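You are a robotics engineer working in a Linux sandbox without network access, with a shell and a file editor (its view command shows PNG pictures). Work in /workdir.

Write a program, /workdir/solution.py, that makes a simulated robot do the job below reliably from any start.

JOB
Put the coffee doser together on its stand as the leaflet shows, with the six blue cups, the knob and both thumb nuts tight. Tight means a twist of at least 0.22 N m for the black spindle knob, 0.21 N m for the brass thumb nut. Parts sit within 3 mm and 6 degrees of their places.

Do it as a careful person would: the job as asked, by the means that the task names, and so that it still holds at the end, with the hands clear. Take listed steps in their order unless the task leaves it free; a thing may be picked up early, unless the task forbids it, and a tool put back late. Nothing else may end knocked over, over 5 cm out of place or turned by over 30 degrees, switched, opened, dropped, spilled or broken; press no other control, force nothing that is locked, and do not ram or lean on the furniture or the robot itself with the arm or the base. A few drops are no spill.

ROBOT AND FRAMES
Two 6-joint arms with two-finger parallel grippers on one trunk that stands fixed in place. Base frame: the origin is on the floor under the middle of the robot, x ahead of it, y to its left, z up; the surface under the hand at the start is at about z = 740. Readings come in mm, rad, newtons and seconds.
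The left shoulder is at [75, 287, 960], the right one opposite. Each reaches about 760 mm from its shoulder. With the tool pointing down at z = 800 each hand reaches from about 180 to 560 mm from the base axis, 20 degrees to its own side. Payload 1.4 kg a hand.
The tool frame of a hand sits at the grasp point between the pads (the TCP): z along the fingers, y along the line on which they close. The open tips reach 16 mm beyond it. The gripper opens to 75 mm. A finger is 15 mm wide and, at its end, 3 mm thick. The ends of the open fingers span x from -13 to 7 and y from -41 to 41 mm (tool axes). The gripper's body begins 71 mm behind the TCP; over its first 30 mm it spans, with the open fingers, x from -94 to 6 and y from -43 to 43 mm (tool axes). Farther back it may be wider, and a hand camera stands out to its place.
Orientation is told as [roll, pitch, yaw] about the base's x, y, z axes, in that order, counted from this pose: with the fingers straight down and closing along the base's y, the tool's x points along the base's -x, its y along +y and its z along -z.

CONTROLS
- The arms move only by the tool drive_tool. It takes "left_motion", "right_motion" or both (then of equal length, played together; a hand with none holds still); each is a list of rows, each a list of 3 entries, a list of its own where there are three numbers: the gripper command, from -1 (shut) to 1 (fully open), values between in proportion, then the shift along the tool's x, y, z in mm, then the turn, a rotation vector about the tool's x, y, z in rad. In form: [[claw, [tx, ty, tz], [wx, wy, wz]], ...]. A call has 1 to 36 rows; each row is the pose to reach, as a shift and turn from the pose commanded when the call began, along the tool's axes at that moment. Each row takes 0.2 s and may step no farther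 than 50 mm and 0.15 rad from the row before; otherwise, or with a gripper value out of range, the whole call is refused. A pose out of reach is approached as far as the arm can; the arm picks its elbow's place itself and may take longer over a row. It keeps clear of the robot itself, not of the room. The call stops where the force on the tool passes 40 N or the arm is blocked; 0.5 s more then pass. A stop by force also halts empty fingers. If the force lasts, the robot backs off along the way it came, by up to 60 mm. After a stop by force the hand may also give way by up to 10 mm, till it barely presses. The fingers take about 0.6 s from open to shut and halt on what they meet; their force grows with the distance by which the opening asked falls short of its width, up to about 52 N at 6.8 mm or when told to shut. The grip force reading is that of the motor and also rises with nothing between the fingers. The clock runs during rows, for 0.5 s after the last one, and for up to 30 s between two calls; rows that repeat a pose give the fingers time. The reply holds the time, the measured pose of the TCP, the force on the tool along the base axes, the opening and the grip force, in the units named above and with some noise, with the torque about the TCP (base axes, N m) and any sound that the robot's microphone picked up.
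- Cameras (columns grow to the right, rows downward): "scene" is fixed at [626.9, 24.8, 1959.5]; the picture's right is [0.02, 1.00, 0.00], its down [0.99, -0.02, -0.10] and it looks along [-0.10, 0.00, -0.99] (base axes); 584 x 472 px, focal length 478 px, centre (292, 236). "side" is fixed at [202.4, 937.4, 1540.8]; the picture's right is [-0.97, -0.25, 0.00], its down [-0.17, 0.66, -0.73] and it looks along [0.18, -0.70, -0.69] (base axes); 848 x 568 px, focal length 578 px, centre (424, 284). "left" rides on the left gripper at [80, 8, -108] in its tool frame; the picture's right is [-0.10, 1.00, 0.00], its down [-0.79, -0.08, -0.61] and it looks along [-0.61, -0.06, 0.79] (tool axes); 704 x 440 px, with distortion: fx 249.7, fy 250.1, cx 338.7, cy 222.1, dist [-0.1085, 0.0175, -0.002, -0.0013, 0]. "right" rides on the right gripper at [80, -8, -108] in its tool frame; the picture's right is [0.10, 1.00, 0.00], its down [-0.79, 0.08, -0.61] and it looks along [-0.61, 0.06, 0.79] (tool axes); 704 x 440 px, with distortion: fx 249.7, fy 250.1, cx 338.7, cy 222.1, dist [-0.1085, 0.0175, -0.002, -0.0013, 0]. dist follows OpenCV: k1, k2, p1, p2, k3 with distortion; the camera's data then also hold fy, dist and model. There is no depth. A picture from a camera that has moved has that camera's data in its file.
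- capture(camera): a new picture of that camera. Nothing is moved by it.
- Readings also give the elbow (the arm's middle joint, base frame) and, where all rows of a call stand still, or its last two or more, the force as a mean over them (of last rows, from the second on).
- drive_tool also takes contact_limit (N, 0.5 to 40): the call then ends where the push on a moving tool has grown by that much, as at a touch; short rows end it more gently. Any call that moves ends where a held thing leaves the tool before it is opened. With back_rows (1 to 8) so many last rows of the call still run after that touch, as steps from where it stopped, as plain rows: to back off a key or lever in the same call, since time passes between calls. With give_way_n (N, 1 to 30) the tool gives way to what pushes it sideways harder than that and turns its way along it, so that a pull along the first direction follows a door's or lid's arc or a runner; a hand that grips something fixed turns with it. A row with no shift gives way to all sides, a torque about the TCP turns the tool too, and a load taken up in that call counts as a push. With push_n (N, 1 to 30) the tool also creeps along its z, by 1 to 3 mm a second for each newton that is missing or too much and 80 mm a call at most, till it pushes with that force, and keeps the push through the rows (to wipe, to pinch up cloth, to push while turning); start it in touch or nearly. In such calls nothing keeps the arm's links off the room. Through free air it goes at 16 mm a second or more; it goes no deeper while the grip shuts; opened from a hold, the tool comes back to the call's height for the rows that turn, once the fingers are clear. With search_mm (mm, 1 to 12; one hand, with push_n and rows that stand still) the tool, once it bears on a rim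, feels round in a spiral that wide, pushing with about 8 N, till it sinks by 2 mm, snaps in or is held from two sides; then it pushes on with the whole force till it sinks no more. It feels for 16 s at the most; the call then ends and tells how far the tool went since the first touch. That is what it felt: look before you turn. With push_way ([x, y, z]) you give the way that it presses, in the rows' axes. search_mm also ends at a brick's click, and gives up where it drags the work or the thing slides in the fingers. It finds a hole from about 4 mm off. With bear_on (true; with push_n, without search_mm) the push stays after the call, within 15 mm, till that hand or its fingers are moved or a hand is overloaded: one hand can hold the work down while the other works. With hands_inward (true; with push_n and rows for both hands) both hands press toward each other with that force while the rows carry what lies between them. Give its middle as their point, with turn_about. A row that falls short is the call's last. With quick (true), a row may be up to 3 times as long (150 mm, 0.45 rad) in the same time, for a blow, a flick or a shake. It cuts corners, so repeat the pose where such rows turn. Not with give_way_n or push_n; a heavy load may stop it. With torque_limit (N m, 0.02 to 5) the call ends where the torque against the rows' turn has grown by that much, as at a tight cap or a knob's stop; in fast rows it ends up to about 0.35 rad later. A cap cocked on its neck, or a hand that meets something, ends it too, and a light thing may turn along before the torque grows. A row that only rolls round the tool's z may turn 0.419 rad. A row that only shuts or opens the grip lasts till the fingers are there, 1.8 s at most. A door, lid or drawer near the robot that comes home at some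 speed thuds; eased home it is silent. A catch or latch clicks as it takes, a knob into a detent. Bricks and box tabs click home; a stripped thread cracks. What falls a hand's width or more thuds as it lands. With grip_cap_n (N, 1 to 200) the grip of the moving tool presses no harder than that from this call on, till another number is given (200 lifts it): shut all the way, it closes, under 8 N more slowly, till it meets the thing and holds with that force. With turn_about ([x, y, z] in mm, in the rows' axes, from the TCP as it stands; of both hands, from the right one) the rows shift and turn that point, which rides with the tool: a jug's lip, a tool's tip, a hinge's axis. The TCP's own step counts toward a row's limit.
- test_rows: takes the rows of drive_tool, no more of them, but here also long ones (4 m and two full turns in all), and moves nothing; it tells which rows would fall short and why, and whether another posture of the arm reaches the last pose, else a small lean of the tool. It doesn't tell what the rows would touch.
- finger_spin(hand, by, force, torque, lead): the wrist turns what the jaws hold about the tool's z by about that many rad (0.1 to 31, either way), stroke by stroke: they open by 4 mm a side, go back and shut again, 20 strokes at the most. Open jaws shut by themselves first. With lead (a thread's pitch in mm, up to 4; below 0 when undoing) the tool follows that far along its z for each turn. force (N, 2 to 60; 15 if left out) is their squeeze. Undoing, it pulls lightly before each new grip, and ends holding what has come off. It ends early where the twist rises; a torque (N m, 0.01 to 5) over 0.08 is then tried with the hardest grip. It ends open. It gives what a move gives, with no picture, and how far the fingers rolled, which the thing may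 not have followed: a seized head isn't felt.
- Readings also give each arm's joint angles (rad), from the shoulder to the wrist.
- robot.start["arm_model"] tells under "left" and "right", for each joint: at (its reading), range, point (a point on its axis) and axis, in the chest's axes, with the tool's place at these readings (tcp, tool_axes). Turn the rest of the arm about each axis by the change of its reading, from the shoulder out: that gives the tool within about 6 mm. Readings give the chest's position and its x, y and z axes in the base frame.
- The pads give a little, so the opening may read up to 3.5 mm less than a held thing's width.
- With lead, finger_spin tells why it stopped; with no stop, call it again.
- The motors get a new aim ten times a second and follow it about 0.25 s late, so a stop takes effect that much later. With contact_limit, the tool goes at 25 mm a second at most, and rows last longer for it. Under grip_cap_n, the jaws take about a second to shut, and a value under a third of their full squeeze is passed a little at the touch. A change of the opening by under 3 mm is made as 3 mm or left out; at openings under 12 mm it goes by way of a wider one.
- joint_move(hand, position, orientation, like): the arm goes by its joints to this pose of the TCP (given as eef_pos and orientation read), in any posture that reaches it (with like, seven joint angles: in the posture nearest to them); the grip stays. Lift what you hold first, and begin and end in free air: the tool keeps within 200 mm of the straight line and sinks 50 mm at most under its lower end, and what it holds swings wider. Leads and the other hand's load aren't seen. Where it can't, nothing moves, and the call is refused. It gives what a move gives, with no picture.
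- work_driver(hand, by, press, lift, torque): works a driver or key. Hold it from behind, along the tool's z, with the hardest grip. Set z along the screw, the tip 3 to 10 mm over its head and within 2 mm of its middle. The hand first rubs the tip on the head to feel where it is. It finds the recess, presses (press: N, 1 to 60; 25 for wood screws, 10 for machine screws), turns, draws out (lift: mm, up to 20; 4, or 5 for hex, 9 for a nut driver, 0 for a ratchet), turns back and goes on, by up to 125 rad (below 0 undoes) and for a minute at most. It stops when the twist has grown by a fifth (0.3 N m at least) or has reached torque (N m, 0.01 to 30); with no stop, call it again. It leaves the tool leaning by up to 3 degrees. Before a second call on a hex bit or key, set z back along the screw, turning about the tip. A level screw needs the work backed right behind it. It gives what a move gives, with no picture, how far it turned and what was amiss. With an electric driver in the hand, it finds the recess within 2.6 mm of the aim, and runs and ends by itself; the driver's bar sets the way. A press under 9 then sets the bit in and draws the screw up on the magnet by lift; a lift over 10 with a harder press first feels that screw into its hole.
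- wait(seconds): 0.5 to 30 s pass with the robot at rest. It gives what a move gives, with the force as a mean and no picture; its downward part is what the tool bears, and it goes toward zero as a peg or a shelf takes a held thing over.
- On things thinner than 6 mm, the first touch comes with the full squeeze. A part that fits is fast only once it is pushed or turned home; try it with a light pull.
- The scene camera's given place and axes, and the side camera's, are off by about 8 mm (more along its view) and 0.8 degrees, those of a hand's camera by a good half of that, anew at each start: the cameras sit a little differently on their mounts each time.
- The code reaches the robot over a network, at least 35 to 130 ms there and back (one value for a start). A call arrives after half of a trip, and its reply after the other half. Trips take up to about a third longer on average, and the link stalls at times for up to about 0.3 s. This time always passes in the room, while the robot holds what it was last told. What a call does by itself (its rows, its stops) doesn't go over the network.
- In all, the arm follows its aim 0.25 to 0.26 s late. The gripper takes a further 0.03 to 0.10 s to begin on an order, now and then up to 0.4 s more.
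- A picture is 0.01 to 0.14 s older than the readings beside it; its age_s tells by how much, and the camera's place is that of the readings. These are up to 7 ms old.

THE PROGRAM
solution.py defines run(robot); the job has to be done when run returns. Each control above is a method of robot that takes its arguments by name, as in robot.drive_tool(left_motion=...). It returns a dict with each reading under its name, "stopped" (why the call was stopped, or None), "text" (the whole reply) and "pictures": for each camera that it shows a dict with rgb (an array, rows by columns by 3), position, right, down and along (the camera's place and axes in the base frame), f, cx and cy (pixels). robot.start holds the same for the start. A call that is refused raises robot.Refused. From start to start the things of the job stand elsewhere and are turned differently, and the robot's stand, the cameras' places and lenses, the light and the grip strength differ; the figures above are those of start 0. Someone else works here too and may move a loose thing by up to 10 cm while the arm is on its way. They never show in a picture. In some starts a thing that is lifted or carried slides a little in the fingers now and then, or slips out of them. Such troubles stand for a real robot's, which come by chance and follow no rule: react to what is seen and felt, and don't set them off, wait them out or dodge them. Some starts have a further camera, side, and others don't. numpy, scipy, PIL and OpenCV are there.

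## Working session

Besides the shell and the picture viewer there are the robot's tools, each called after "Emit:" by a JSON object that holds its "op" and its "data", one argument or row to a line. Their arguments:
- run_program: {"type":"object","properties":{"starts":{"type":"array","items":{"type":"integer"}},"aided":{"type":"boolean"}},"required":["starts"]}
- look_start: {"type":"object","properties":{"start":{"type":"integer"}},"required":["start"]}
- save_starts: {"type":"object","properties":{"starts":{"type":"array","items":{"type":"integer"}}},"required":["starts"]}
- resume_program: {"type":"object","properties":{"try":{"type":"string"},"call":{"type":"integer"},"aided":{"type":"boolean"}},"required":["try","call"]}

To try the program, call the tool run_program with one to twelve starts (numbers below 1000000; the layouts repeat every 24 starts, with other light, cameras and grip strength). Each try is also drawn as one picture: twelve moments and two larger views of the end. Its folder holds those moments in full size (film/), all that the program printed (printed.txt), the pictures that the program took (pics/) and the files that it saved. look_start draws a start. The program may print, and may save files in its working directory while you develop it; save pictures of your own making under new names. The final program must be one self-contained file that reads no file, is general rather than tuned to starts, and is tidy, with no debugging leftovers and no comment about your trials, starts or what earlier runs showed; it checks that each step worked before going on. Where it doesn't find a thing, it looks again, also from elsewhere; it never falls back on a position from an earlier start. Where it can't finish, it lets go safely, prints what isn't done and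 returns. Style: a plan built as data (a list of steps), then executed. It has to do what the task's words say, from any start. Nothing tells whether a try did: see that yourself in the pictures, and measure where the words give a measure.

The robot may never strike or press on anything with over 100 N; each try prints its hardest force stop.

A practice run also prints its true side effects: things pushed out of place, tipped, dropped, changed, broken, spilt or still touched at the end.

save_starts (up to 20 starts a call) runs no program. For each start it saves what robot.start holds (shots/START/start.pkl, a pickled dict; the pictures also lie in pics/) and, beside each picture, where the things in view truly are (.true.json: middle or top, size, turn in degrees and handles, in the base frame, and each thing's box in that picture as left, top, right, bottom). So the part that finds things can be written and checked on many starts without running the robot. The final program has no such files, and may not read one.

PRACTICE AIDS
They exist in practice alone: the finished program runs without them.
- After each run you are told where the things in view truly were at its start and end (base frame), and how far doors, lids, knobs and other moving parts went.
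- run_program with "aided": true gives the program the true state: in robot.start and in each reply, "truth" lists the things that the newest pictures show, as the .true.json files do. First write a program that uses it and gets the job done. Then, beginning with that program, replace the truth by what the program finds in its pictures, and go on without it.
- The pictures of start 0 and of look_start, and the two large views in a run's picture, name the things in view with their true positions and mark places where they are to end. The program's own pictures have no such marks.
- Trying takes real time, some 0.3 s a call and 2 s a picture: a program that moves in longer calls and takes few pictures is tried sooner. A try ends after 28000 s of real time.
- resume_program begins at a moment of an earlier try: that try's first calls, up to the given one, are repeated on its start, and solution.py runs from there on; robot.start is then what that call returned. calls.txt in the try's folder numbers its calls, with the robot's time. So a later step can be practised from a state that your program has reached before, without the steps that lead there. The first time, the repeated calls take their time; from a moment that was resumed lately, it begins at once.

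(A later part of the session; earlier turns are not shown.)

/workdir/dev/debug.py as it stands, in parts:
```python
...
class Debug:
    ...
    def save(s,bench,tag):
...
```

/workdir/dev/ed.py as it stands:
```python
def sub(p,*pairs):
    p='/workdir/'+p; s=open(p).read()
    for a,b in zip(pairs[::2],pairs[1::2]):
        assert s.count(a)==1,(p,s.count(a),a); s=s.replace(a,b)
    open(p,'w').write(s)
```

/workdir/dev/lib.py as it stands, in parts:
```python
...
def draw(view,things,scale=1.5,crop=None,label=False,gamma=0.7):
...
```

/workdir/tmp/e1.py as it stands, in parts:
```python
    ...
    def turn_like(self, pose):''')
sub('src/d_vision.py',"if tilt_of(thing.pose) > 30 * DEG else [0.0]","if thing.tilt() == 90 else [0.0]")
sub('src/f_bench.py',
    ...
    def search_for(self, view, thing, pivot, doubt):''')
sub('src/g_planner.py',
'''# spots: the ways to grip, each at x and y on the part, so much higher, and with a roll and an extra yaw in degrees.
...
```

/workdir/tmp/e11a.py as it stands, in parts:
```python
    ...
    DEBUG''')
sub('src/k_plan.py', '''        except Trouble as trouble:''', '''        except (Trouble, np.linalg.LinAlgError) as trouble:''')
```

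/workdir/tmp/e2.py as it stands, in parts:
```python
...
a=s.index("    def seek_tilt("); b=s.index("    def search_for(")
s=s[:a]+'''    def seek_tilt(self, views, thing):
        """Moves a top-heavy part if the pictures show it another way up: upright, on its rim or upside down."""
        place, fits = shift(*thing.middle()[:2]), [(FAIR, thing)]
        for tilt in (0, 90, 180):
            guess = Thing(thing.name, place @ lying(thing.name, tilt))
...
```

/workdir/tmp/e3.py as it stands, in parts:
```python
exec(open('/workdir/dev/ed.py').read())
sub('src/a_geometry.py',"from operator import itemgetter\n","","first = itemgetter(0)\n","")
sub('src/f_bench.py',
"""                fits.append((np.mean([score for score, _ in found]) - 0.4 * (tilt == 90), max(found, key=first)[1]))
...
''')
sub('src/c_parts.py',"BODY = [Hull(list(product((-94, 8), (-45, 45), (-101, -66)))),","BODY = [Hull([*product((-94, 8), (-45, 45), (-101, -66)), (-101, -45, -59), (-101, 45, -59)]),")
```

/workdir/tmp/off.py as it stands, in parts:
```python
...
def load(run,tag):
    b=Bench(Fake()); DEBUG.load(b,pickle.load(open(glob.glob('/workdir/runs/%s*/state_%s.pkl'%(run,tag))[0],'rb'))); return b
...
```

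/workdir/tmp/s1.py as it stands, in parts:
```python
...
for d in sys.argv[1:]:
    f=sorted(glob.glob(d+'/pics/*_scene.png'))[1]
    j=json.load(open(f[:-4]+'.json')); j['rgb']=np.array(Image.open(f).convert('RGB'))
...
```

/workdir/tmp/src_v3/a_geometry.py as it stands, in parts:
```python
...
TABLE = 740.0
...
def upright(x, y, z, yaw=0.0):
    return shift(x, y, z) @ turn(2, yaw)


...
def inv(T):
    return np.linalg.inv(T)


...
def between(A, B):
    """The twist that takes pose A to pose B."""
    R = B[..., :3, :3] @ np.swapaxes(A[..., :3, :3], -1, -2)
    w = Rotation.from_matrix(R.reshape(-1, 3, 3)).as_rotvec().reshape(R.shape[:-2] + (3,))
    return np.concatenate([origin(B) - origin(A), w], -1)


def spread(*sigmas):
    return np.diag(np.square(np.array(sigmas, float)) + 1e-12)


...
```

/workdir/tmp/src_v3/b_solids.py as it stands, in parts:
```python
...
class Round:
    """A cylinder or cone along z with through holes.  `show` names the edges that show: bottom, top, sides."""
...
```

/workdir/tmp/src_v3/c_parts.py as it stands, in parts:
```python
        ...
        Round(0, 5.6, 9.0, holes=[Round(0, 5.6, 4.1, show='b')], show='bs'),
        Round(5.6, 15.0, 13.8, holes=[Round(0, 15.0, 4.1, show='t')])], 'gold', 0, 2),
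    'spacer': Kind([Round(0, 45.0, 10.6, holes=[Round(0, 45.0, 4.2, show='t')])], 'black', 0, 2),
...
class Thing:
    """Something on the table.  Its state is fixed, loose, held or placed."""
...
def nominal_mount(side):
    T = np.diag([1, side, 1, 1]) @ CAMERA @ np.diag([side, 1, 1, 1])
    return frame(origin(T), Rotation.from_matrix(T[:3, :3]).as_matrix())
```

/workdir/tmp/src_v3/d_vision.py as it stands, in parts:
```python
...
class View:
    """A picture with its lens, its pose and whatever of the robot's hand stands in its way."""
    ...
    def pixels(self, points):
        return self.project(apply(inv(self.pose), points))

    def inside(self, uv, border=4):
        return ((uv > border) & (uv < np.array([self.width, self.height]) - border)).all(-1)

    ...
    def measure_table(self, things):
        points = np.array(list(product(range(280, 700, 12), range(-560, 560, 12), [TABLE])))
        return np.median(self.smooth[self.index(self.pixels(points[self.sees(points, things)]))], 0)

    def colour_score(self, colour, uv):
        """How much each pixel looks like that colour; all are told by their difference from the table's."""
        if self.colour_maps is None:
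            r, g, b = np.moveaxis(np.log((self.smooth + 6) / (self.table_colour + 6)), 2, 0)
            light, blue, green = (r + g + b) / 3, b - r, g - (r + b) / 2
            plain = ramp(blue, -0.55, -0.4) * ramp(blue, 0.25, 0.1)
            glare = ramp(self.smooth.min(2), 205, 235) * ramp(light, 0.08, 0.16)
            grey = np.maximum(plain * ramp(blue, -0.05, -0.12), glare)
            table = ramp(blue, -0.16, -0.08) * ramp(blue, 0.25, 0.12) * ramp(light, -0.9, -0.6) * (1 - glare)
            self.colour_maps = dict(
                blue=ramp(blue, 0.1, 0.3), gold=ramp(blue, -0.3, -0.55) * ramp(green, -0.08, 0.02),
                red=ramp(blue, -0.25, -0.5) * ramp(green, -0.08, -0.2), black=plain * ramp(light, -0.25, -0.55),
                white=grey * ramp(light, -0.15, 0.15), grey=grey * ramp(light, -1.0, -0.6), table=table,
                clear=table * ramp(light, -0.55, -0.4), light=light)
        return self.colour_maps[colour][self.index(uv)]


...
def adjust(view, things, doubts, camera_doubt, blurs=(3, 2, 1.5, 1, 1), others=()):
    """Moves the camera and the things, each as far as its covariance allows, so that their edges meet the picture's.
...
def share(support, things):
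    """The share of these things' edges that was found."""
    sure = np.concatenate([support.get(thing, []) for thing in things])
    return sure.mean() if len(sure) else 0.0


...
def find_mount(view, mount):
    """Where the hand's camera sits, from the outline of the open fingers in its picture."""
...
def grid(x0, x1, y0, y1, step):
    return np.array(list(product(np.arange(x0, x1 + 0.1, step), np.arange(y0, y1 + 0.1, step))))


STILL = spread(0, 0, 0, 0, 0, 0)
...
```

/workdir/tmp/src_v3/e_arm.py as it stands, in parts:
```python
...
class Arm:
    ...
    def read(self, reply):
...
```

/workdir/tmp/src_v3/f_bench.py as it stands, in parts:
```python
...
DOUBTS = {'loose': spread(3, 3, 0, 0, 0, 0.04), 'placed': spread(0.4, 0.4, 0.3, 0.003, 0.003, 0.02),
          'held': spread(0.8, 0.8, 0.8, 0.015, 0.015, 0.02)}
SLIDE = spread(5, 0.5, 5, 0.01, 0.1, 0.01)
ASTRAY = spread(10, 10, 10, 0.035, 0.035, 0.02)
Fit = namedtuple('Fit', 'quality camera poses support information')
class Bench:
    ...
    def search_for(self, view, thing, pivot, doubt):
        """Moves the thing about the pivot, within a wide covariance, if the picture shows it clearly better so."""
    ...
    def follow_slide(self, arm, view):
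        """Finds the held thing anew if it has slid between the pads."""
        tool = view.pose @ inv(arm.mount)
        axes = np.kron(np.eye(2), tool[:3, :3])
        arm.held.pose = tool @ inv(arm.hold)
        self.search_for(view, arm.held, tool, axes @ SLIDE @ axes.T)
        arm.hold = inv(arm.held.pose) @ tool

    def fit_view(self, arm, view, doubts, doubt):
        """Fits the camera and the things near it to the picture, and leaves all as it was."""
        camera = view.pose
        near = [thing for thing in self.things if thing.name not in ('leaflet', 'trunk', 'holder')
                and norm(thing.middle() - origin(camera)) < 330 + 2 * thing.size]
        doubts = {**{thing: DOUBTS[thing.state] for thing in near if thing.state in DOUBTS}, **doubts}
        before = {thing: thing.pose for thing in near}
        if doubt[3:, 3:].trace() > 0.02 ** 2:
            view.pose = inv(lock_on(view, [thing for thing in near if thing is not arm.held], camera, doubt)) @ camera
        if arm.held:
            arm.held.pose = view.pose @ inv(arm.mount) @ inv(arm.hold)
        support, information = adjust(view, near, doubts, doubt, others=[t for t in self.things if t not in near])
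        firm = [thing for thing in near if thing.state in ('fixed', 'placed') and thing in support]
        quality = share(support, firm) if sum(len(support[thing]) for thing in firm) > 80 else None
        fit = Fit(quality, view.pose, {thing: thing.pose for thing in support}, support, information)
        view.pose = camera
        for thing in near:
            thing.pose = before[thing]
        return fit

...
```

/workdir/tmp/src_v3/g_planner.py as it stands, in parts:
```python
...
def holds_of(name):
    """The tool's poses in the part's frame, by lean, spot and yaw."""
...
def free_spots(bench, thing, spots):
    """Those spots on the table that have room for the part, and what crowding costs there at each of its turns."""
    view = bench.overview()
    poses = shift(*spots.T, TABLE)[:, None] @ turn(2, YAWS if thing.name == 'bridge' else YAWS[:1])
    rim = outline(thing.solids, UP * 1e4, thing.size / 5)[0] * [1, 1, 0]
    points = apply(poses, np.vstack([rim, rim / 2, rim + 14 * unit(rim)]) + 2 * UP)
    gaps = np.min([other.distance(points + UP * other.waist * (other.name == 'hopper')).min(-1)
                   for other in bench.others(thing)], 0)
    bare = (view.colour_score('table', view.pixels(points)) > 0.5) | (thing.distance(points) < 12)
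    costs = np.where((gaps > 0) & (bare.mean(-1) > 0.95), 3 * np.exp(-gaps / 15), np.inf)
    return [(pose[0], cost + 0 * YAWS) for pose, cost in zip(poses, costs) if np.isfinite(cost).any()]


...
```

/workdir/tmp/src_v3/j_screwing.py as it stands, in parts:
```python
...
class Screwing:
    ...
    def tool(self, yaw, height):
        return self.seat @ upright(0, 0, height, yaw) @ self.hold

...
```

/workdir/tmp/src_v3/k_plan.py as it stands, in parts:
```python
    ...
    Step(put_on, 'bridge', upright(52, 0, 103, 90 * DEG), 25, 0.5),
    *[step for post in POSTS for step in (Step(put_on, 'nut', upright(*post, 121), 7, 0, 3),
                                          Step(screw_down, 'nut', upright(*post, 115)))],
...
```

View /workdir/tmp/a.png

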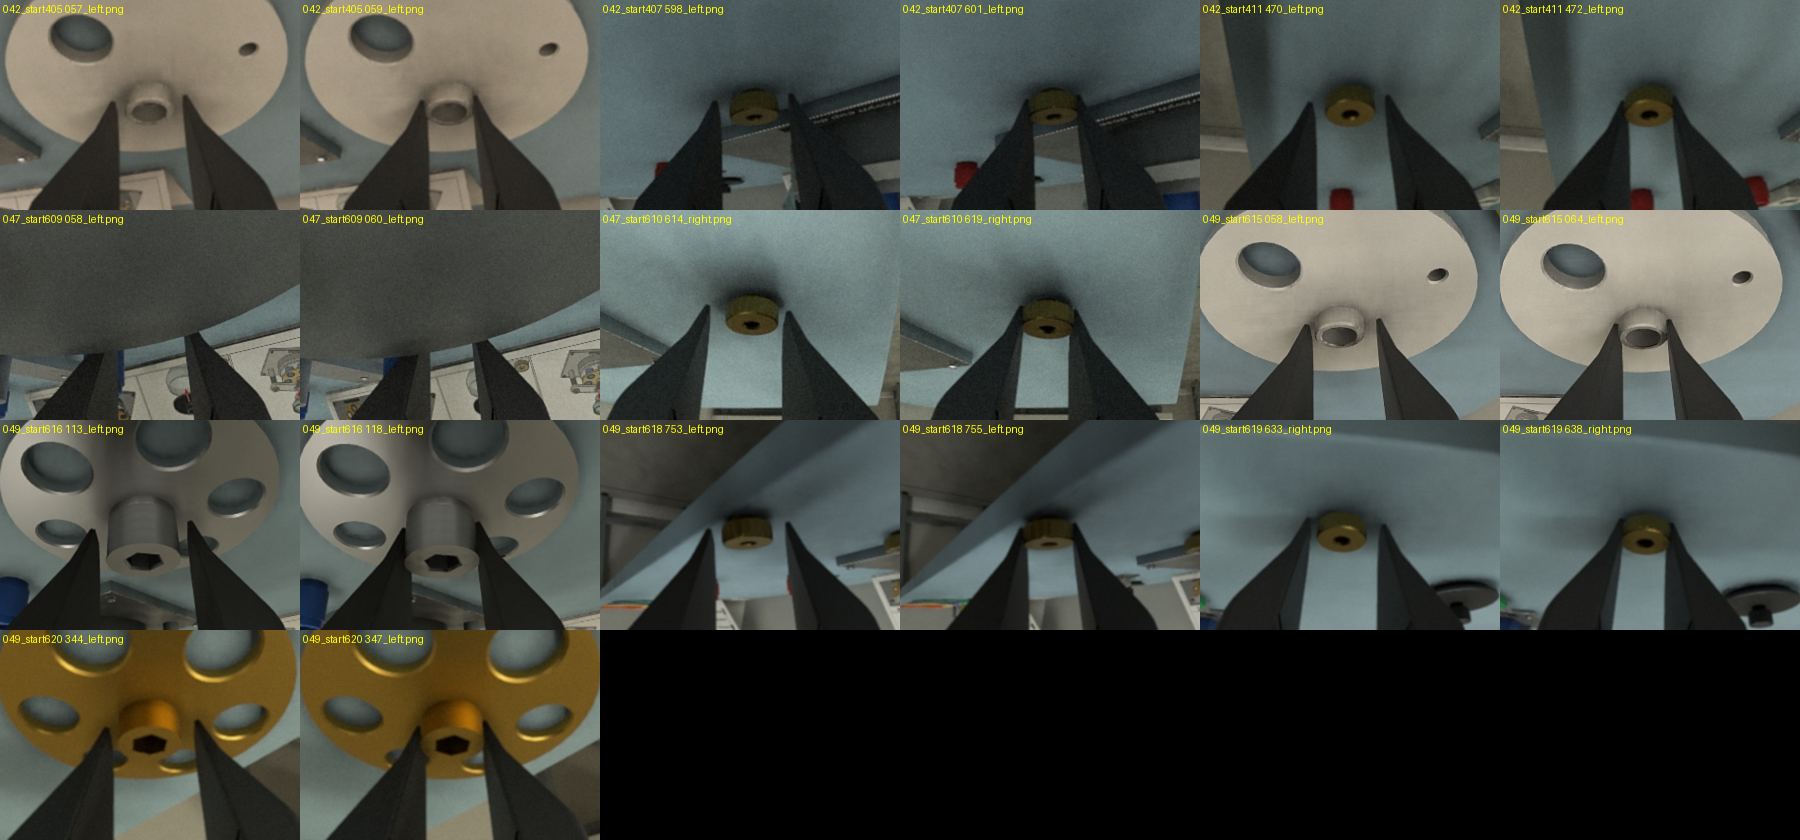

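```bash
cd /workdir; cat > tmp/s2.py <<'EOF'
exec(open('/workdir/tmp/off.py').read())
d='runs/049_start619'
def pic(n):
    f=glob.glob(d+'/pics/%03d_*.png'%n)[0]; j=json.load(open(f[:-4]+'.json')); j['rgb']=np.array(Image.open(f).convert('RGB')); return View(j)
v=pic(11); v.gap=75.0; mount=find_mount(v,nominal_mount(-1)); print(between(nominal_mount(-1),mount))
H=holds_of('nut')[0,0,0]
nut=Thing('nut',inv(H)); nut.state='held'
ims=[]
for n in (545,548,550,553,556,560,563,566,570,573,577,581,584,587,591,594,597,601,604,607,611,619,621):
    v=pic(n); v.mount=mount; v.gap=26.5; v.pose=mount.copy()
    if n==545:
        for k in range(2): adjust(v,[nut],{nut:spread(2,2,0.01,0,0,0) if 0 else spread(2,2,2,0.001,0.001,0.001)},STILL)
        first=nut.pose
    s,_=adjust(v,[nut],{nut:DOUBTS['held']},STILL)
    probe=Thing('nut',first); probe.state='held'; s2,_=adjust(v,[probe],{probe:DOUBTS['held']},STILL)
    sc=[1,1,1,1e3,1e3,1e3]
    print(n,between(np.eye(4),inv(first)@nut.pose)*sc,round(share(s,[nut]),2),'fixed prior',between(np.eye(4),inv(first)@probe.pose)*sc)
    if n in (545,553,587,611): ims.append(draw(v,[nut],5,(300,170,372,242)))
print(between(np.eye(4),H@first)*sc)
Image.fromarray(np.hstack(ims)).save('tmp/a.png')
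EOF
python3 tmp/s2.py
```

```text
[-0.01  1.56 -2.75 -0.   -0.01 -0.01]
545 [-0.02 -0.02  0.02 -2.69  1.58 -0.77] 0.66 fixed prior [-0.02 -0.02  0.02 -2.69  1.58 -0.77]
548 [-0.46  0.35  0.28 -2.34  1.65 -0.68] 0.68 fixed prior [-0.44  0.34  0.24  0.74  0.3   0.19]
550 [ -0.38   0.16   0.66 -13.41   9.68  -3.94] 0.71 fixed prior [ -0.22   0.1    0.39 -13.66   3.56  -3.96]
553 [ -0.44   0.     1.18 -20.77  16.72  -6.13] 0.77 fixed prior [-0.2   0.05  0.53 -9.14  4.16 -2.63]
556 [ -0.54   0.     1.5  -27.7   22.57  -8.17] 0.79 fixed prior [-0.25  0.15  0.44 -8.52  3.23 -2.45]
560 [ -0.63  -0.04   1.74 -33.23  28.45 -10.  ] 0.8 fixed prior [-0.28  0.18  0.4  -7.88  2.35 -2.26]
563 [ -0.69  -0.14   1.96 -37.07  34.25 -11.24] 0.8 fixed prior [-0.27  0.15  0.41 -6.52  1.54 -1.87]
566 [ -0.76  -0.08   2.04 -42.94  40.32 -13.02] 0.81 fixed prior [-0.33  0.26  0.4  -9.73  3.4  -2.79]
570 [ -0.91  -0.09   2.12 -47.09  45.58 -14.32] 0.8 fixed prior [-0.43  0.36  0.38 -9.6   3.3  -2.75]
573 [ -0.95  -0.14   2.24 -50.38  51.65 -15.46] 0.79 fixed prior [-0.39  0.3   0.39 -9.35  3.22 -2.68]
577 [ -1.01  -0.17   2.33 -53.3   56.46 -16.44] 0.8 fixed prior [-0.4   0.31  0.36 -9.19  2.72 -2.64]
581 [ -1.1   -0.21   2.55 -55.69  60.35 -17.25] 0.79 fixed prior [ -0.38   0.24   0.49 -10.2    3.27  -2.93]
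584 [ -1.17  -0.18   2.54 -58.74  63.79 -18.2 ] 0.8 fixed prior [ -0.47   0.3    0.41 -10.51   3.93  -3.02]
587 [ -1.23  -0.22   2.65 -60.78  66.75 -18.86] 0.8 fixed prior [ -0.47   0.36   0.39 -11.59   2.83  -3.31]
591 [ -1.32  -0.24   2.72 -64.87  67.13 -19.86] 0.81 fixed prior [ -0.53   0.39   0.38 -12.97   3.72  -3.72]
594 [ -1.3   -0.3    2.8  -67.87  67.73 -20.62] 0.8 fixed prior [ -0.46   0.43   0.32 -12.47   2.75  -3.57]
597 [ -1.35  -0.33   2.87 -71.07  67.99 -21.4 ] 0.8 fixed prior [ -0.48   0.42   0.31 -12.63   3.72  -3.62]
601 [ -1.34  -0.35   2.88 -74.64  70.21 -22.4 ] 0.81 fixed prior [ -0.46   0.47   0.29 -12.07   2.97  -3.46]
604 [ -1.39  -0.31   2.85 -77.96  71.25 -23.26] 0.81 fixed prior [ -0.48   0.5    0.31 -12.12   3.01  -3.47]
607 [ -1.39  -0.36   2.82 -81.26  72.18 -24.09] 0.81 fixed prior [ -0.49   0.5    0.27 -12.35   2.8   -3.54]
611 [ -1.44  -0.36   2.76 -85.08  73.43 -25.08] 0.81 fixed prior [ -0.53   0.52   0.29 -11.53   3.29  -3.3 ]
619 [ -2.32  -0.44   1.83 -82.78  66.24 -23.9 ] 0.63 fixed prior [ -1.47   0.16  -0.57 -11.31  -5.32  -3.16]
621 [ -2.42  -0.54   0.96 -79.34  59.73 -22.53] 0.67 fixed prior [ -1.52   0.12  -0.59 -10.9   -5.32  -3.02]
[ 0.06 -0.04  0.74 -0.02  0.01  0.  ]
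```

View /workdir/tmp/a.png

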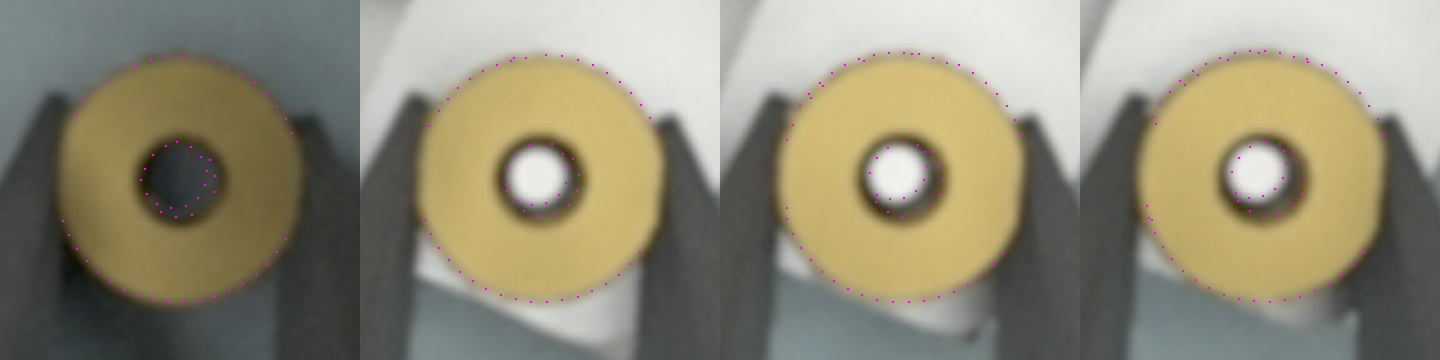

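```bash
cd /workdir; exec 2>&1; python3 - <<'EOF'
exec(open('/workdir/dev/ed.py').read())
sub('src/c_parts.py',"Round(5.6, 15.0, 13.8, holes=[Round(0, 15.0, 4.1, show='t')])","Round(5.6, 15.0, 13.8, holes=[Round(0, 15.0, 4.9, show='t')])")
EOF
python3 tmp/s2.py; cat src/b_solids.py | sed -n 1,144p; grep -n "pick\|tilts" runs/048_start600/log.txt | cut -c1-150
```

```text
[-0.01  1.56 -2.75 -0.   -0.01 -0.01]
545 [-0.04 -0.07  0.03 -6.22  3.67 -1.78] 0.73 fixed prior [-0.04 -0.07  0.03 -6.22  3.67 -1.78]
548 [-0.4   0.03  0.38 -8.27  9.83 -2.44] 0.74 fixed prior [-0.29  0.15  0.3  -0.13  4.26 -0.08]
550 [ -0.48  -0.31   0.7  -20.33  16.5   -5.94] 0.77 fixed prior [ -0.22  -0.21   0.38 -11.66   1.76  -3.38]
553 [ -0.52  -0.4    1.18 -26.44  22.66  -7.77] 0.81 fixed prior [-0.24 -0.17  0.53 -8.57  4.86 -2.46]
556 [ -0.62  -0.43   1.51 -29.79  26.37  -8.79] 0.82 fixed prior [-0.24 -0.12  0.48 -5.82  4.22 -1.67]
560 [ -0.71  -0.47   1.75 -32.1   29.11  -9.5 ] 0.82 fixed prior [-0.3  -0.09  0.41 -6.34  3.5  -1.81]
563 [ -0.76  -0.49   1.95 -33.86  32.14 -10.08] 0.82 fixed prior [-0.29 -0.1   0.44 -6.05  3.28 -1.73]
566 [ -0.82  -0.47   2.05 -35.68  35.18 -10.68] 0.82 fixed prior [-0.34 -0.04  0.35 -6.3   3.38 -1.8 ]
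570 [ -0.91  -0.44   2.12 -36.81  37.95 -11.07] 0.82 fixed prior [-0.39  0.01  0.35 -6.63  4.42 -1.9 ]
573 [ -0.91  -0.47   2.22 -37.65  41.02 -11.41] 0.81 fixed prior [-0.37  0.01  0.37 -7.17  4.04 -2.06]
577 [ -0.95  -0.47   2.29 -38.37  43.78 -11.71] 0.81 fixed prior [-0.38 -0.01  0.38 -7.42  3.95 -2.13]
581 [ -1.03  -0.47   2.44 -39.61  47.19 -12.17] 0.8 fixed prior [-0.4  -0.03  0.47 -7.71  3.42 -2.21]
584 [ -1.1   -0.42   2.4  -41.01  50.51 -12.66] 0.82 fixed prior [-0.43  0.02  0.38 -7.42  4.84 -2.13]
587 [ -1.15  -0.43   2.41 -41.81  52.8  -12.95] 0.82 fixed prior [-0.45  0.01  0.43 -8.24  4.28 -2.35]
591 [ -1.21  -0.41   2.42 -42.79  54.05 -13.24] 0.82 fixed prior [-0.49  0.09  0.36 -8.14  4.07 -2.32]
594 [ -1.23  -0.42   2.46 -43.67  55.77 -13.53] 0.82 fixed prior [-0.46  0.09  0.36 -8.08  3.86 -2.31]
597 [ -1.26  -0.42   2.46 -44.67  57.94 -13.87] 0.82 fixed prior [-0.46  0.11  0.32 -8.35  4.4  -2.39]
601 [ -1.29  -0.43   2.49 -45.87  58.62 -14.2 ] 0.82 fixed prior [-0.44  0.15  0.3  -7.72  3.4  -2.21]
604 [ -1.33  -0.43   2.5  -46.74  58.63 -14.41] 0.82 fixed prior [-0.46  0.19  0.3  -7.51  3.37 -2.14]
607 [ -1.33  -0.43   2.51 -47.66  58.88 -14.64] 0.83 fixed prior [-0.46  0.19  0.28 -7.46  3.27 -2.12]
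611 [ -1.38  -0.44   2.56 -48.58  60.14 -14.91] 0.82 fixed prior [-0.49  0.24  0.26 -6.67  3.25 -1.9 ]
619 [ -2.43  -0.41   1.39 -47.49  51.45 -14.2 ] 0.7 fixed prior [ -1.59  -0.01  -0.76 -12.65  -4.97  -3.58]
621 [ -2.41  -0.37   0.44 -44.58  47.04 -13.26] 0.74 fixed prior [ -1.6    0.01  -0.68 -10.43  -5.43  -2.91]
[ 0.07  0.09  0.93 -0.06  0.04  0.  ]


# ---------------------------------------------------------------- solids

def segment(a, b, step):
    a, b = np.asarray(a, float), np.asarray(b, float)
    n = max(2, int(norm(b - a) / step + 0.37))
    return a + (np.arange(n)[:, None] + 0.5) / n * (b - a), np.tile(unit(b - a), (n, 1))


def ring(radius, n=6, start=0.0):
    a = start + np.arange(n) * 2 * np.pi / n
    return radius * np.c_[np.cos(a), np.sin(a)]


def box(x0, x1, y0, y1):
    return [(x0, y0), (x1, y0), (x1, y1), (x0, y1)]


def rounded(x, y, radius):
    """The outline of a box that reaches so far each way, with round corners."""
    corners = box(radius - x, x - radius, radius - y, y - radius)
    return [corner + ring(radius, 8)[(2 * k + i) % 8] for k, corner in enumerate(corners) for i in (4, 5, 6)]


def clip_rays(distance, rate, near=0.0, far=1.0):
    """The stretch of each ray that lies behind all of some planes."""
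    rate = np.where(np.abs(rate) < 1e-9, 1e-9, rate)
    t = -distance / rate
    return (np.maximum(near, np.where(rate < 0, t, -np.inf).max(1)),
            np.minimum(far, np.where(rate > 0, t, np.inf).min(1)))


class Round:
    """A cylinder or cone along z with through holes.  `show` names the edges that show: bottom, top, sides."""

    def __init__(self, z0, z1, r0, r1=None, at=(0, 0), holes=(), show='bts'):
        self.z0, self.z1, self.r0, self.r1 = z0, z1, r0, r0 if r1 is None else r1
        self.at, self.holes, self.show = np.array(at, float), holes, show
        self.slope = (self.r1 - r0) / (z1 - z0)
        self.reach = norm(self.at) + max(r0, self.r1)

    def radius(self, z):
        return self.r0 + self.slope * (z - self.z0)

    def edges(self, eye, step):
        out = []
        for key, z in (('b', self.z0), ('t', self.z1)):
            if key in self.show:
                u = ring(1, max(12, int(2 * np.pi * self.radius(z) / step + 0.37)))
                points = np.c_[self.at + self.radius(z) * u, np.full(len(u), z)]
                out.append((points, np.c_[-u[:, 1], u[:, 0], np.zeros(len(u))]))
        d = eye[:2] - self.at
        k = self.radius(eye[2]) / (norm(d) + 1e-9)
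        if 's' in self.show and abs(k) < 1:
            for a in np.arctan2(d[1], d[0]) + np.arccos(k) * np.array([1, -1]):
                u = np.array([np.cos(a), np.sin(a)])
                out.append(segment([*(self.at + self.r0 * u), self.z0], [*(self.at + self.r1 * u), self.z1], step))
        return out + [e for hole in self.holes for e in hole.edges(eye, step)]

    def sideways(self, P):
        return norm(P[..., :2] - self.at) - self.radius(np.clip(P[..., 2], self.z0, self.z1))

    def distance(self, P):
        side, high = self.sideways(P), np.maximum(self.z0 - P[..., 2], P[..., 2] - self.z1)
        return np.hypot(np.maximum(side, 0), np.maximum(high, 0)) + np.minimum(np.maximum(side, high), 0)

    def stretch(self, P, D, near, far, skin):
        r, dr = self.radius(P[:, 2]) - skin, self.slope * D[:, 2]
        p, d = P[:, :2] - self.at, D[:, :2]
        a = np.maximum((d * d).sum(1) - dr * dr, 1e-6)
        b, c = (p * d).sum(1) - r * dr, (p * p).sum(1) - r * r
        root = np.sqrt(np.maximum(b * b - a * c, 0))
        return np.maximum(near, (-b - root) / a), np.minimum(far, (-b + root) / a)

    def blocks(self, P, D, skin=0.3):
        """Which of the rays from P to P + D pass through the solid."""
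        near, far = clip_rays(np.c_[self.z0 - P[:, 2], P[:, 2] - self.z1] + skin, np.c_[-D[:, 2], D[:, 2]])
        near, far = self.stretch(P, D, near, far, skin)
        hit = near < far
        i = np.flatnonzero(hit)
        for hole in self.holes if len(i) else ():
            enters, leaves = (hole.sideways(P[i] + t[i, None] * D[i]) < skin for t in (near, far))
            hit[i[enters & leaves]] = False
        return hit


class Prism(Round):
    """A convex outline, counter-clockwise, raised along z.  With 'o' in `show`, only its outermost sides show."""

    def __init__(self, z0, z1, corners, holes=(), show='bts'):
        self.z0, self.z1, self.corners, self.holes, self.show = z0, z1, np.array(corners, float), holes, show
        along = unit(np.roll(self.corners, -1, 0) - self.corners)
        self.normals = np.c_[along[:, 1], -along[:, 0]]
        self.offsets = (self.normals * self.corners).sum(1)
        self.reach = norm(self.corners).max()

    def edges(self, eye, step):
        out, facing = [], self.normals @ eye[:2] > self.offsets
        for a, b, outermost in zip(self.corners, np.roll(self.corners, -1, 0), facing != np.roll(facing, 1)):
            out += [segment([*a, z], [*b, z], step) for key, z in (('b', self.z0), ('t', self.z1)) if key in self.show]
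            if 's' in self.show or ('o' in self.show and outermost):
                out.append(segment([*a, self.z0], [*a, self.z1], step))
        return out + [e for hole in self.holes for e in hole.edges(eye, step)]

    def sideways(self, P):
        return (P[..., :2] @ self.normals.T - self.offsets).max(-1)

    def stretch(self, P, D, near, far, skin):
        return clip_rays(P[:, :2] @ self.normals.T - self.offsets + skin, D[:, :2] @ self.normals.T, near, far)


class Hull:
    """The convex hull of some points."""

    def __init__(self, points):
        hull = ConvexHull(np.array(points, float))
        self.planes, self.facets = hull.equations, hull.points[hull.simplices]

    def blocks(self, P, D, skin=-0.5):
        near, far = clip_rays(P @ self.planes[:, :3].T + self.planes[:, 3] + skin, D @ self.planes[:, :3].T)
        return near < far

    def surface(self, step):
        points = []
        for a, b, c in self.facets:
            n = int(max(norm(b - a), norm(c - a), norm(c - b)) / step * 1.5) + 1
            points += [a + (i * (b - a) + j * (c - a)) / n for i in range(n + 1) for j in range(n + 1 - i)]
        points = np.vstack([self.facets.reshape(-1, 3), points])
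        return points[np.unique(np.round(points / step), axis=0, return_index=True)[1]]


def hidden(solids, P, eye):
    hit = np.zeros(len(P), bool)
    for solid in solids:
        hit |= solid.blocks(P, eye - P)
    return hit


def outline(solids, eye, step):
    """Points on the edges that are seen from `eye`, and the edges' directions there."""
    P, T = (np.vstack(a) for a in zip(*[e for solid in solids for e in solid.edges(eye, step)]))
    seen = ~hidden(solids, P, eye)
    return P[seen], T[seen]
32:** pick nut [356.5  77.6 740. ] right cost 9.0 lean 47 yaw 120 -> -85 [ 3.6 -6.2 17.1] to [ 289.4 -342.7  753.8] tilt 0 -> 90 t 108
34:   tilts [(4.39, 0), (4.12, 0), (2.26, 90), (2.72, 180)]
47:** pick nut [ 292.  -345.3  753.8] right cost 3.6 lean 130 yaw 95 -> -15 [ 3.5 -6.1 -0.7] to [ 540. -450.  755.] tilt 90 -> 180 t 175
49:   tilts [(4.11, 90), (2.32, 0), (3.87, 90), (2.15, 180)]
63:** pick knob [663.6 156.4 740. ] left cost 16.6 lean 52 yaw -60 -> 152 [-4.1  7.1 24. ] to [347.5 494.8 758.7] tilt 0 -> 90 t 236
65:   tilts [(3.55, 0), (3.35, 0), (2.75, 90), (2.07, 180)]
78:** pick knob [349.9 493.7 758.7] left cost 3.6 lean 127 yaw -35 -> -77 [-1.   5.4  5. ] to [ 290.  -300.   761.9] tilt 90 -> 180 t 301
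80:   tilts [(0.53, 90), (0.16, 0), (0.39, 90), (0.21, 180)]
83:** pick knob [398.3 551.6 740. ] left cost 9.2 lean 47 yaw 110 -> 145 [ 2.1 -5.9 20.6] to [347.5 494.8 758.7] tilt 0 -> 90 t 334
85:   tilts [(3.92, 0), (3.69, 0), (2.75, 90), (2.07, 180)]
98:** pick knob [349.6 495.5 758.7] left cost 3.6 lean 127 yaw -35 -> -77 [ 1.9 -5.2  5. ] to [ 290.  -300.   761.9] tilt 90 -> 180 t 388
100:   tilts [(4.45, 90), (2.43, 0), (4.16, 90), (1.89, 180)]
115:** pick knob [ 289.  -297.8  740. ] left cost 1.4 lean 40 yaw -70 -> -20 [-1.9  5.3 21.4] to [515.2 141.3 861. ] tilt 0 -> 0 t 451
117:   tilts [(2.72, 0), (2.56, 0), (3.07, 90), (3.39, 180)]
120:** pick knob [ 290.8 -301.5  761.9] left cost 6.5 lean 127 yaw -70 -> -60 [1.9 5.2 5. ] to [379.6 487.2 758.7] tilt 180 -> 90 t 484
122:   tilts [(3.75, 180), (2.14, 0), (1.88, 90), (3.52, 180)]
133:** pick knob [382.9 487.6 758.7] left cost 2.4 lean 47 yaw 119 -> -20 [ 2.1  5.9 20.6] to [515.2 141.3 861. ] tilt 90 -> 0 t 558
135:   tilts [(4.16, 90), (2.65, 0), (3.93, 90), (1.81, 180)]
149:** pick nut [276.3 -38.4 740. ] left cost 1.0 lean 30 yaw -60 -> 0 [-2.6  4.6 18.8] to [567.1 238.4 861. ] tilt 0 -> 0 t 601
151:   tilts [(4.91, 0), (4.66, 0), (3.27, 90), (3.41, 180)]
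166:** pick nut [ 537.7 -449.9  740. ] right cost 2.0 lean 44 yaw -10 -> 40 [-6.8  1.2 17.5] to [567.3  44.4 861. ] tilt 0 -> 0 t 635
168:   tilts [(3.34, 0), (3.3, 0), (2.46, 90), (3.85, 180)]
171:** pick nut [ 541.  -451.2  755. ] right cost 6.1 lean 130 yaw -10 -> 70 [ 6.9  1.2 -0.7] to [ 307.5 -373.1  753.8] tilt 180 -> 90 t 658
173:   tilts [(4.19, 180), (2.92, 0), (1.95, 90), (3.95, 180)]
184:** pick nut [ 310.6 -372.8  753.8] right cost 2.8 lean 50 yaw -109 -> 40 [ 7.3  1.3 16.7] to [567.3  44.4 861. ] tilt 90 -> 0 t 720
186:   tilts [(4.16, 90), (2.0, 0), (3.79, 90), (2.05, 180)]
```

View /workdir/tmp/a.png

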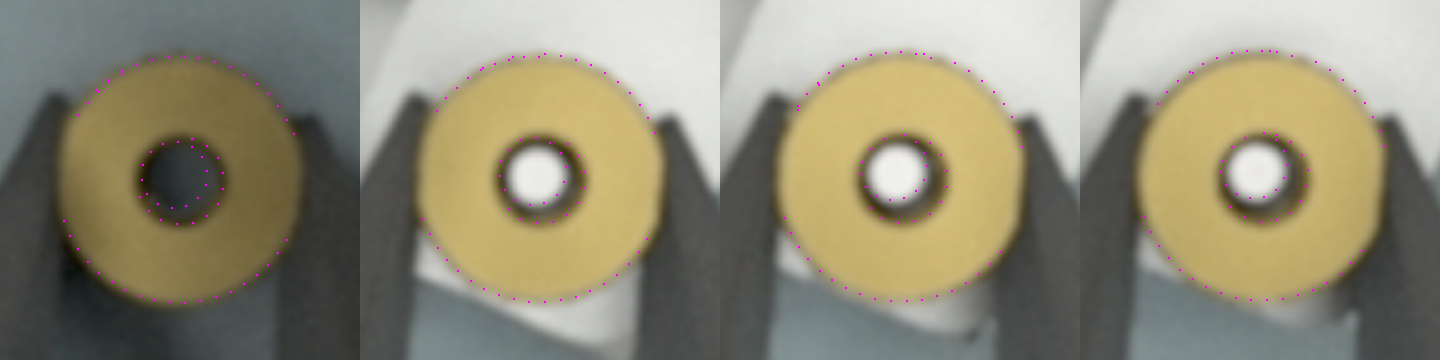

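```bash
cd /workdir; for f in runs/0{38,40,41,46,48}_*/log.txt; do awk '/^\*\* pick/{p=$3; l=$0; sub(/.*lean /,"",l); sub(/ .*/,"",l)} /^   (at|stuck) /{last=$0} /^   end/{ if(p=="nut"){ s=last; gsub(/[\[\]]/," ",s); split(s,a," "); e=$0; gsub(/[\[\]]/," ",e); split(e,b," "); printf "%s:%s/%.1f/%.1f ", l, a[2], a[5], b[4]} }' $f; done; echo
cat > tmp/s3.py <<'EOF'
exec(open('/workdir/tmp/off.py').read())
def table_rim(view):
    spots = grid(50, 950, -750, 800, 10)
    uv = view.pixels(np.c_[spots, np.full(len(spots), TABLE)])
    bare = (view.inside(uv) & (view.colour_score('table', uv) > 0.5)).reshape(91, -1)
    _, labels = cv2.connectedComponents(cv2.morphologyEx(bare.astype(np.uint8), cv2.MORPH_OPEN, np.ones((3, 3))))
    main = labels.ravel() == np.bincount(labels[labels > 0]).argmax()
    return ConvexHull(spots[main]), bare, main
ims=[]
for d in sys.argv[1:]:
    f=sorted(glob.glob(d+'/pics/*_scene.png'))[1]
    j=json.load(open(f[:-4]+'.json')); j['rgb']=np.array(Image.open(f).convert('RGB')); v=View(j); v.table_colour=v.measure_table(())
    h,bare,main=table_rim(v); P=h.points[h.vertices]
    im=j['rgb'].copy(); uv=v.pixels(np.c_[P,np.full(len(P),TABLE)]).round().astype(np.int32)
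    cv2.polylines(im,[uv],True,(255,0,255),2)
    if '616' in d: cv2.circle(im,tuple(int(a) for a in v.pixels(np.array([[515.,530,740]]))[0]),6,(255,0,0),2); print(v.pixels(np.array([[515.,530,740]])))
    cv2.putText(im,d[-3:],(5,20),0,.6,(255,255,0),2)
    ims.append(cv2.resize(im,(292,236),interpolation=cv2.INTER_AREA))
while len(ims)%6: ims.append(0*ims[0])
Image.fromarray(np.vstack([np.hstack(ims[i:i+6]) for i in range(0,len(ims),6)])).save('tmp/a.png')
EOF
python3 tmp/s3.py runs/047_start6* runs/049_start6*
```

```text
23:0/1.1/1.4 35:0/0.6/1.0 23:0/1.4/1.3 30:0/1.1/0.8 23:0/1.0/0.9 30:0/2.6/1.0 23:0/2.0/1.0 35:1/1.1/1.2 40:0/1.7/1.5 40:0/2.0/1.1 23:0/1.4/1.1 23:0/1.4/1.1 23:0/2.0/1.1 44:0/2.6/1.0 23:0/1.5/1.6 30:0/1.2/0.9 16:0/1.6/1.3 35:0/0.5/0.7 23:0/2.1/1.1 35:0/0.9/1.1 40:0/1.3/1.3 40:1/2.1/1.1 23:0/1.3/1.2 35:0/0.2/0.9 23:0/0.4/1.0 35:0/2.4/1.0 23:0/0.5/1.1 35:0/1.4/0.9 23:0/1.1/0.9 30:0/1.4/1.3 30:0/1.2/1.3 30:0/1.3/1.1 23:0/1.8/1.0 30:0/1.1/1.1 40:0/1.4/1.4 40:2/1.9/0.8 40:0/1.5/1.4 40:0/1.8/1.1 35:1/1.7/1.1 40:0/1.7/1.1 23:0/1.6/1.0 14:0/1.4/1.5 44:0/1.5/0.7 44:0/0.8/1.0 44:0/1.0/0.9 44:0/-0.4/0.9 40:0/1.3/1.1 44:0/1.0/1.1 44:0/1.1/1.0 44:1/1.1/1.0 44:0/1.5/0.7 44:0/1.6/1.2 30:0/0.7/0.7 50:2/1.5/1.4 30:0/1.3/1.2 50:0/0.9/1.0 
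[[-14.25 339.39]]
```

View /workdir/tmp/a.png

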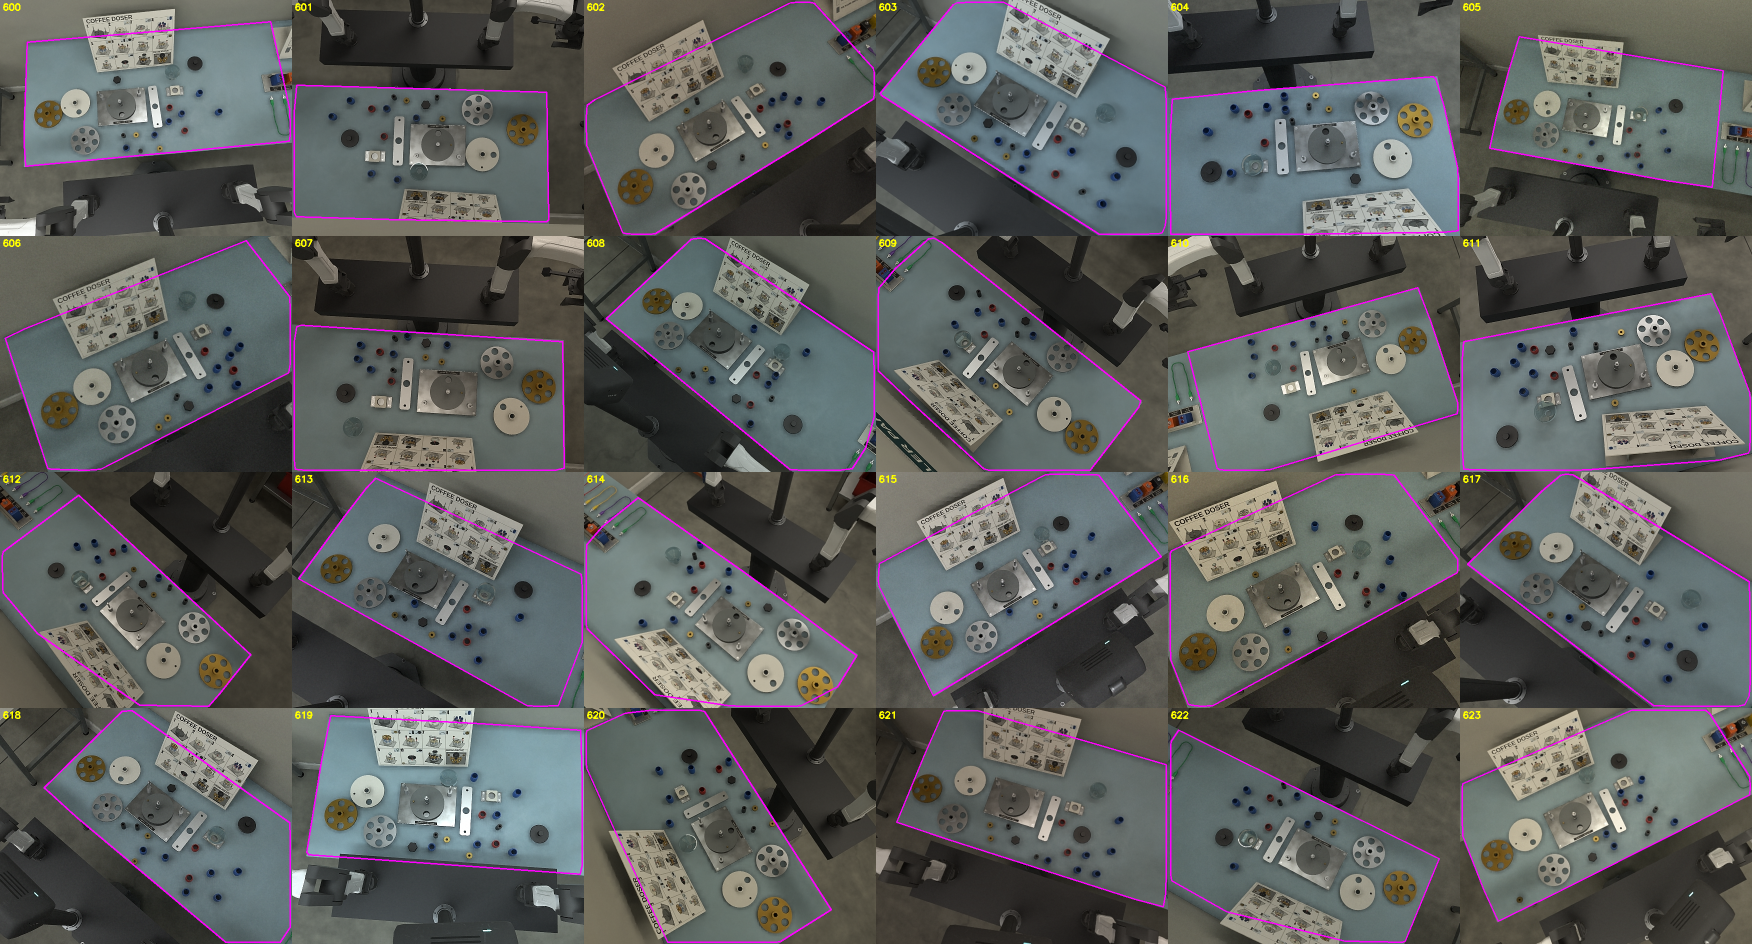

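```bash
cd /workdir; grep -n "def spread" -A4 src/a_geometry.py; python3 - <<'EOF'
exec(open('/workdir/dev/ed.py').read())
sub('src/d_vision.py','''    def colour_score(self, colour, uv):''','''    def table_outline(self):
        """The lines that bound as much of the table top as the picture shows, as outward normals and offsets."""
        spots = grid(50, 950, -750, 800, 10).reshape(91, -1, 2)
        uv = self.pixels(np.insert(spots, 2, TABLE, -1))
        bare = (self.inside(uv) & (self.colour_score('table', uv) > 0.5)).astype(np.uint8)
        labels = cv2.connectedComponents(cv2.morphologyEx(bare, cv2.MORPH_OPEN, np.ones((3, 3))))[1]
        return ConvexHull(spots[labels == np.bincount(labels[labels > 0]).argmax()]).equations

    def colour_score(self, colour, uv):''')
sub('src/g_planner.py','''    """Those spots on the table that have room for the part, and what crowding costs there at each of its turns."""''',
'''    """Those spots on the table that have room for the part, and for each of its turns what it costs to be so near
    to other things and to the table's edge."""''',
'''    costs = np.where((gaps > 0) & (bare.mean(-1) > 0.95), 3 * np.exp(-gaps / 15), np.inf)
''','''    to_edge = -(np.insert(points[..., :2], 2, 1, -1) @ view.table_outline().T).max((-2, -1))
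    costs = 3 * np.exp(-gaps / 15) + 5 * np.exp(-to_edge / 40)
    costs[(gaps < 0) | (to_edge < 0) | (bare.mean(-1) < 0.95)] = np.inf
''')
sub('src/f_bench.py','''SLIDE = spread(5, 0.5, 5, 0.01, 0.1, 0.01)
''','''SHIFT = spread(0.8, 0.8, 0.35, 0.015, 0.015, 0.015)     # of a held thing in the camera's axes, whose depth shows poorly
SLIDE = spread(5, 0.5, 5, 0.01, 0.1, 0.01)              # of a held thing in the tool's axes, if it slides
''','''        axes = np.kron(np.eye(2), tool[:3, :3])
        arm.held.pose = tool @ inv(arm.hold)
        self.search_for(view, arm.held, tool, axes @ SLIDE @ axes.T)
''','''        arm.held.pose = tool @ inv(arm.hold)
        self.search_for(view, arm.held, tool, from_axes_of(tool, SLIDE))
''','''            arm.held.pose = view.pose @ inv(arm.mount) @ inv(arm.hold)
        support''','''            arm.held.pose = view.pose @ inv(arm.mount) @ inv(arm.hold)
            doubts[arm.held] = from_axes_of(camera, SHIFT)
        support''')
sub('src/k_plan.py',"upright(*post, 121), 7, 0, 3)","upright(*post, 121), 7, 0, 3.5)")
EOF
sed -n 60,110p src/a_geometry.py
```

```text
101:def spread(*sigmas):
102-    return np.diag(np.square(np.array(sigmas, float)) + 1e-12)
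103-
104-
105-# ---------------------------------------------------------------- kinematics

def inv(T):
    return np.linalg.inv(T)


def apply(T, points):
    return np.asarray(points, float) @ np.swapaxes(T[..., :3, :3], -1, -2) + T[..., None, :3, 3]


def origin(T):
    return T[..., :3, 3]


def yaw_of(T):
    return np.arctan2(T[..., 1, 0] - T[..., 0, 1], T[..., 0, 0] + T[..., 1, 1])


def tilt_of(T):
    return np.arccos(np.clip(T[..., 2, 2], -1, 1))


def same_way_up(A, B):
    return A[:3, 2] @ B[:3, 2] > np.cos(20 * DEG)


def twisted(T, twist):
    """The pose shifted, and turned about its own origin, along the outer axes."""
    twist = np.asarray(twist, float)
    R = Rotation.from_rotvec(twist[..., 3:].reshape(-1, 3)).as_matrix().reshape(twist.shape[:-1] + (3, 3))
    out = np.tile(np.eye(4), np.broadcast_shapes(T.shape[:-2], twist.shape[:-1]) + (1, 1))
    out[..., :3, :3], out[..., :3, 3] = R @ T[..., :3, :3], origin(T) + twist[..., :3]
    return out


def between(A, B):
    """The twist that takes pose A to pose B."""
    R = B[..., :3, :3] @ np.swapaxes(A[..., :3, :3], -1, -2)
    w = Rotation.from_matrix(R.reshape(-1, 3, 3)).as_rotvec().reshape(R.shape[:-2] + (3,))
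    return np.concatenate([origin(B) - origin(A), w], -1)


def spread(*sigmas):
    return np.diag(np.square(np.array(sigmas, float)) + 1e-12)


# ---------------------------------------------------------------- kinematics

SIDE = {'left': 1.0, 'right': -1.0}
DOWN = np.diag([-1.0, 1.0, -1.0, 1.0])
JOINT_LOW = np.array([-2.583, -1.535, 0.30, -1.535, 0.035, -2.059])
JOINT_HIGH = np.array([3.019, 2.059, 3.054, 1.535, 3.106, 2.059])
```

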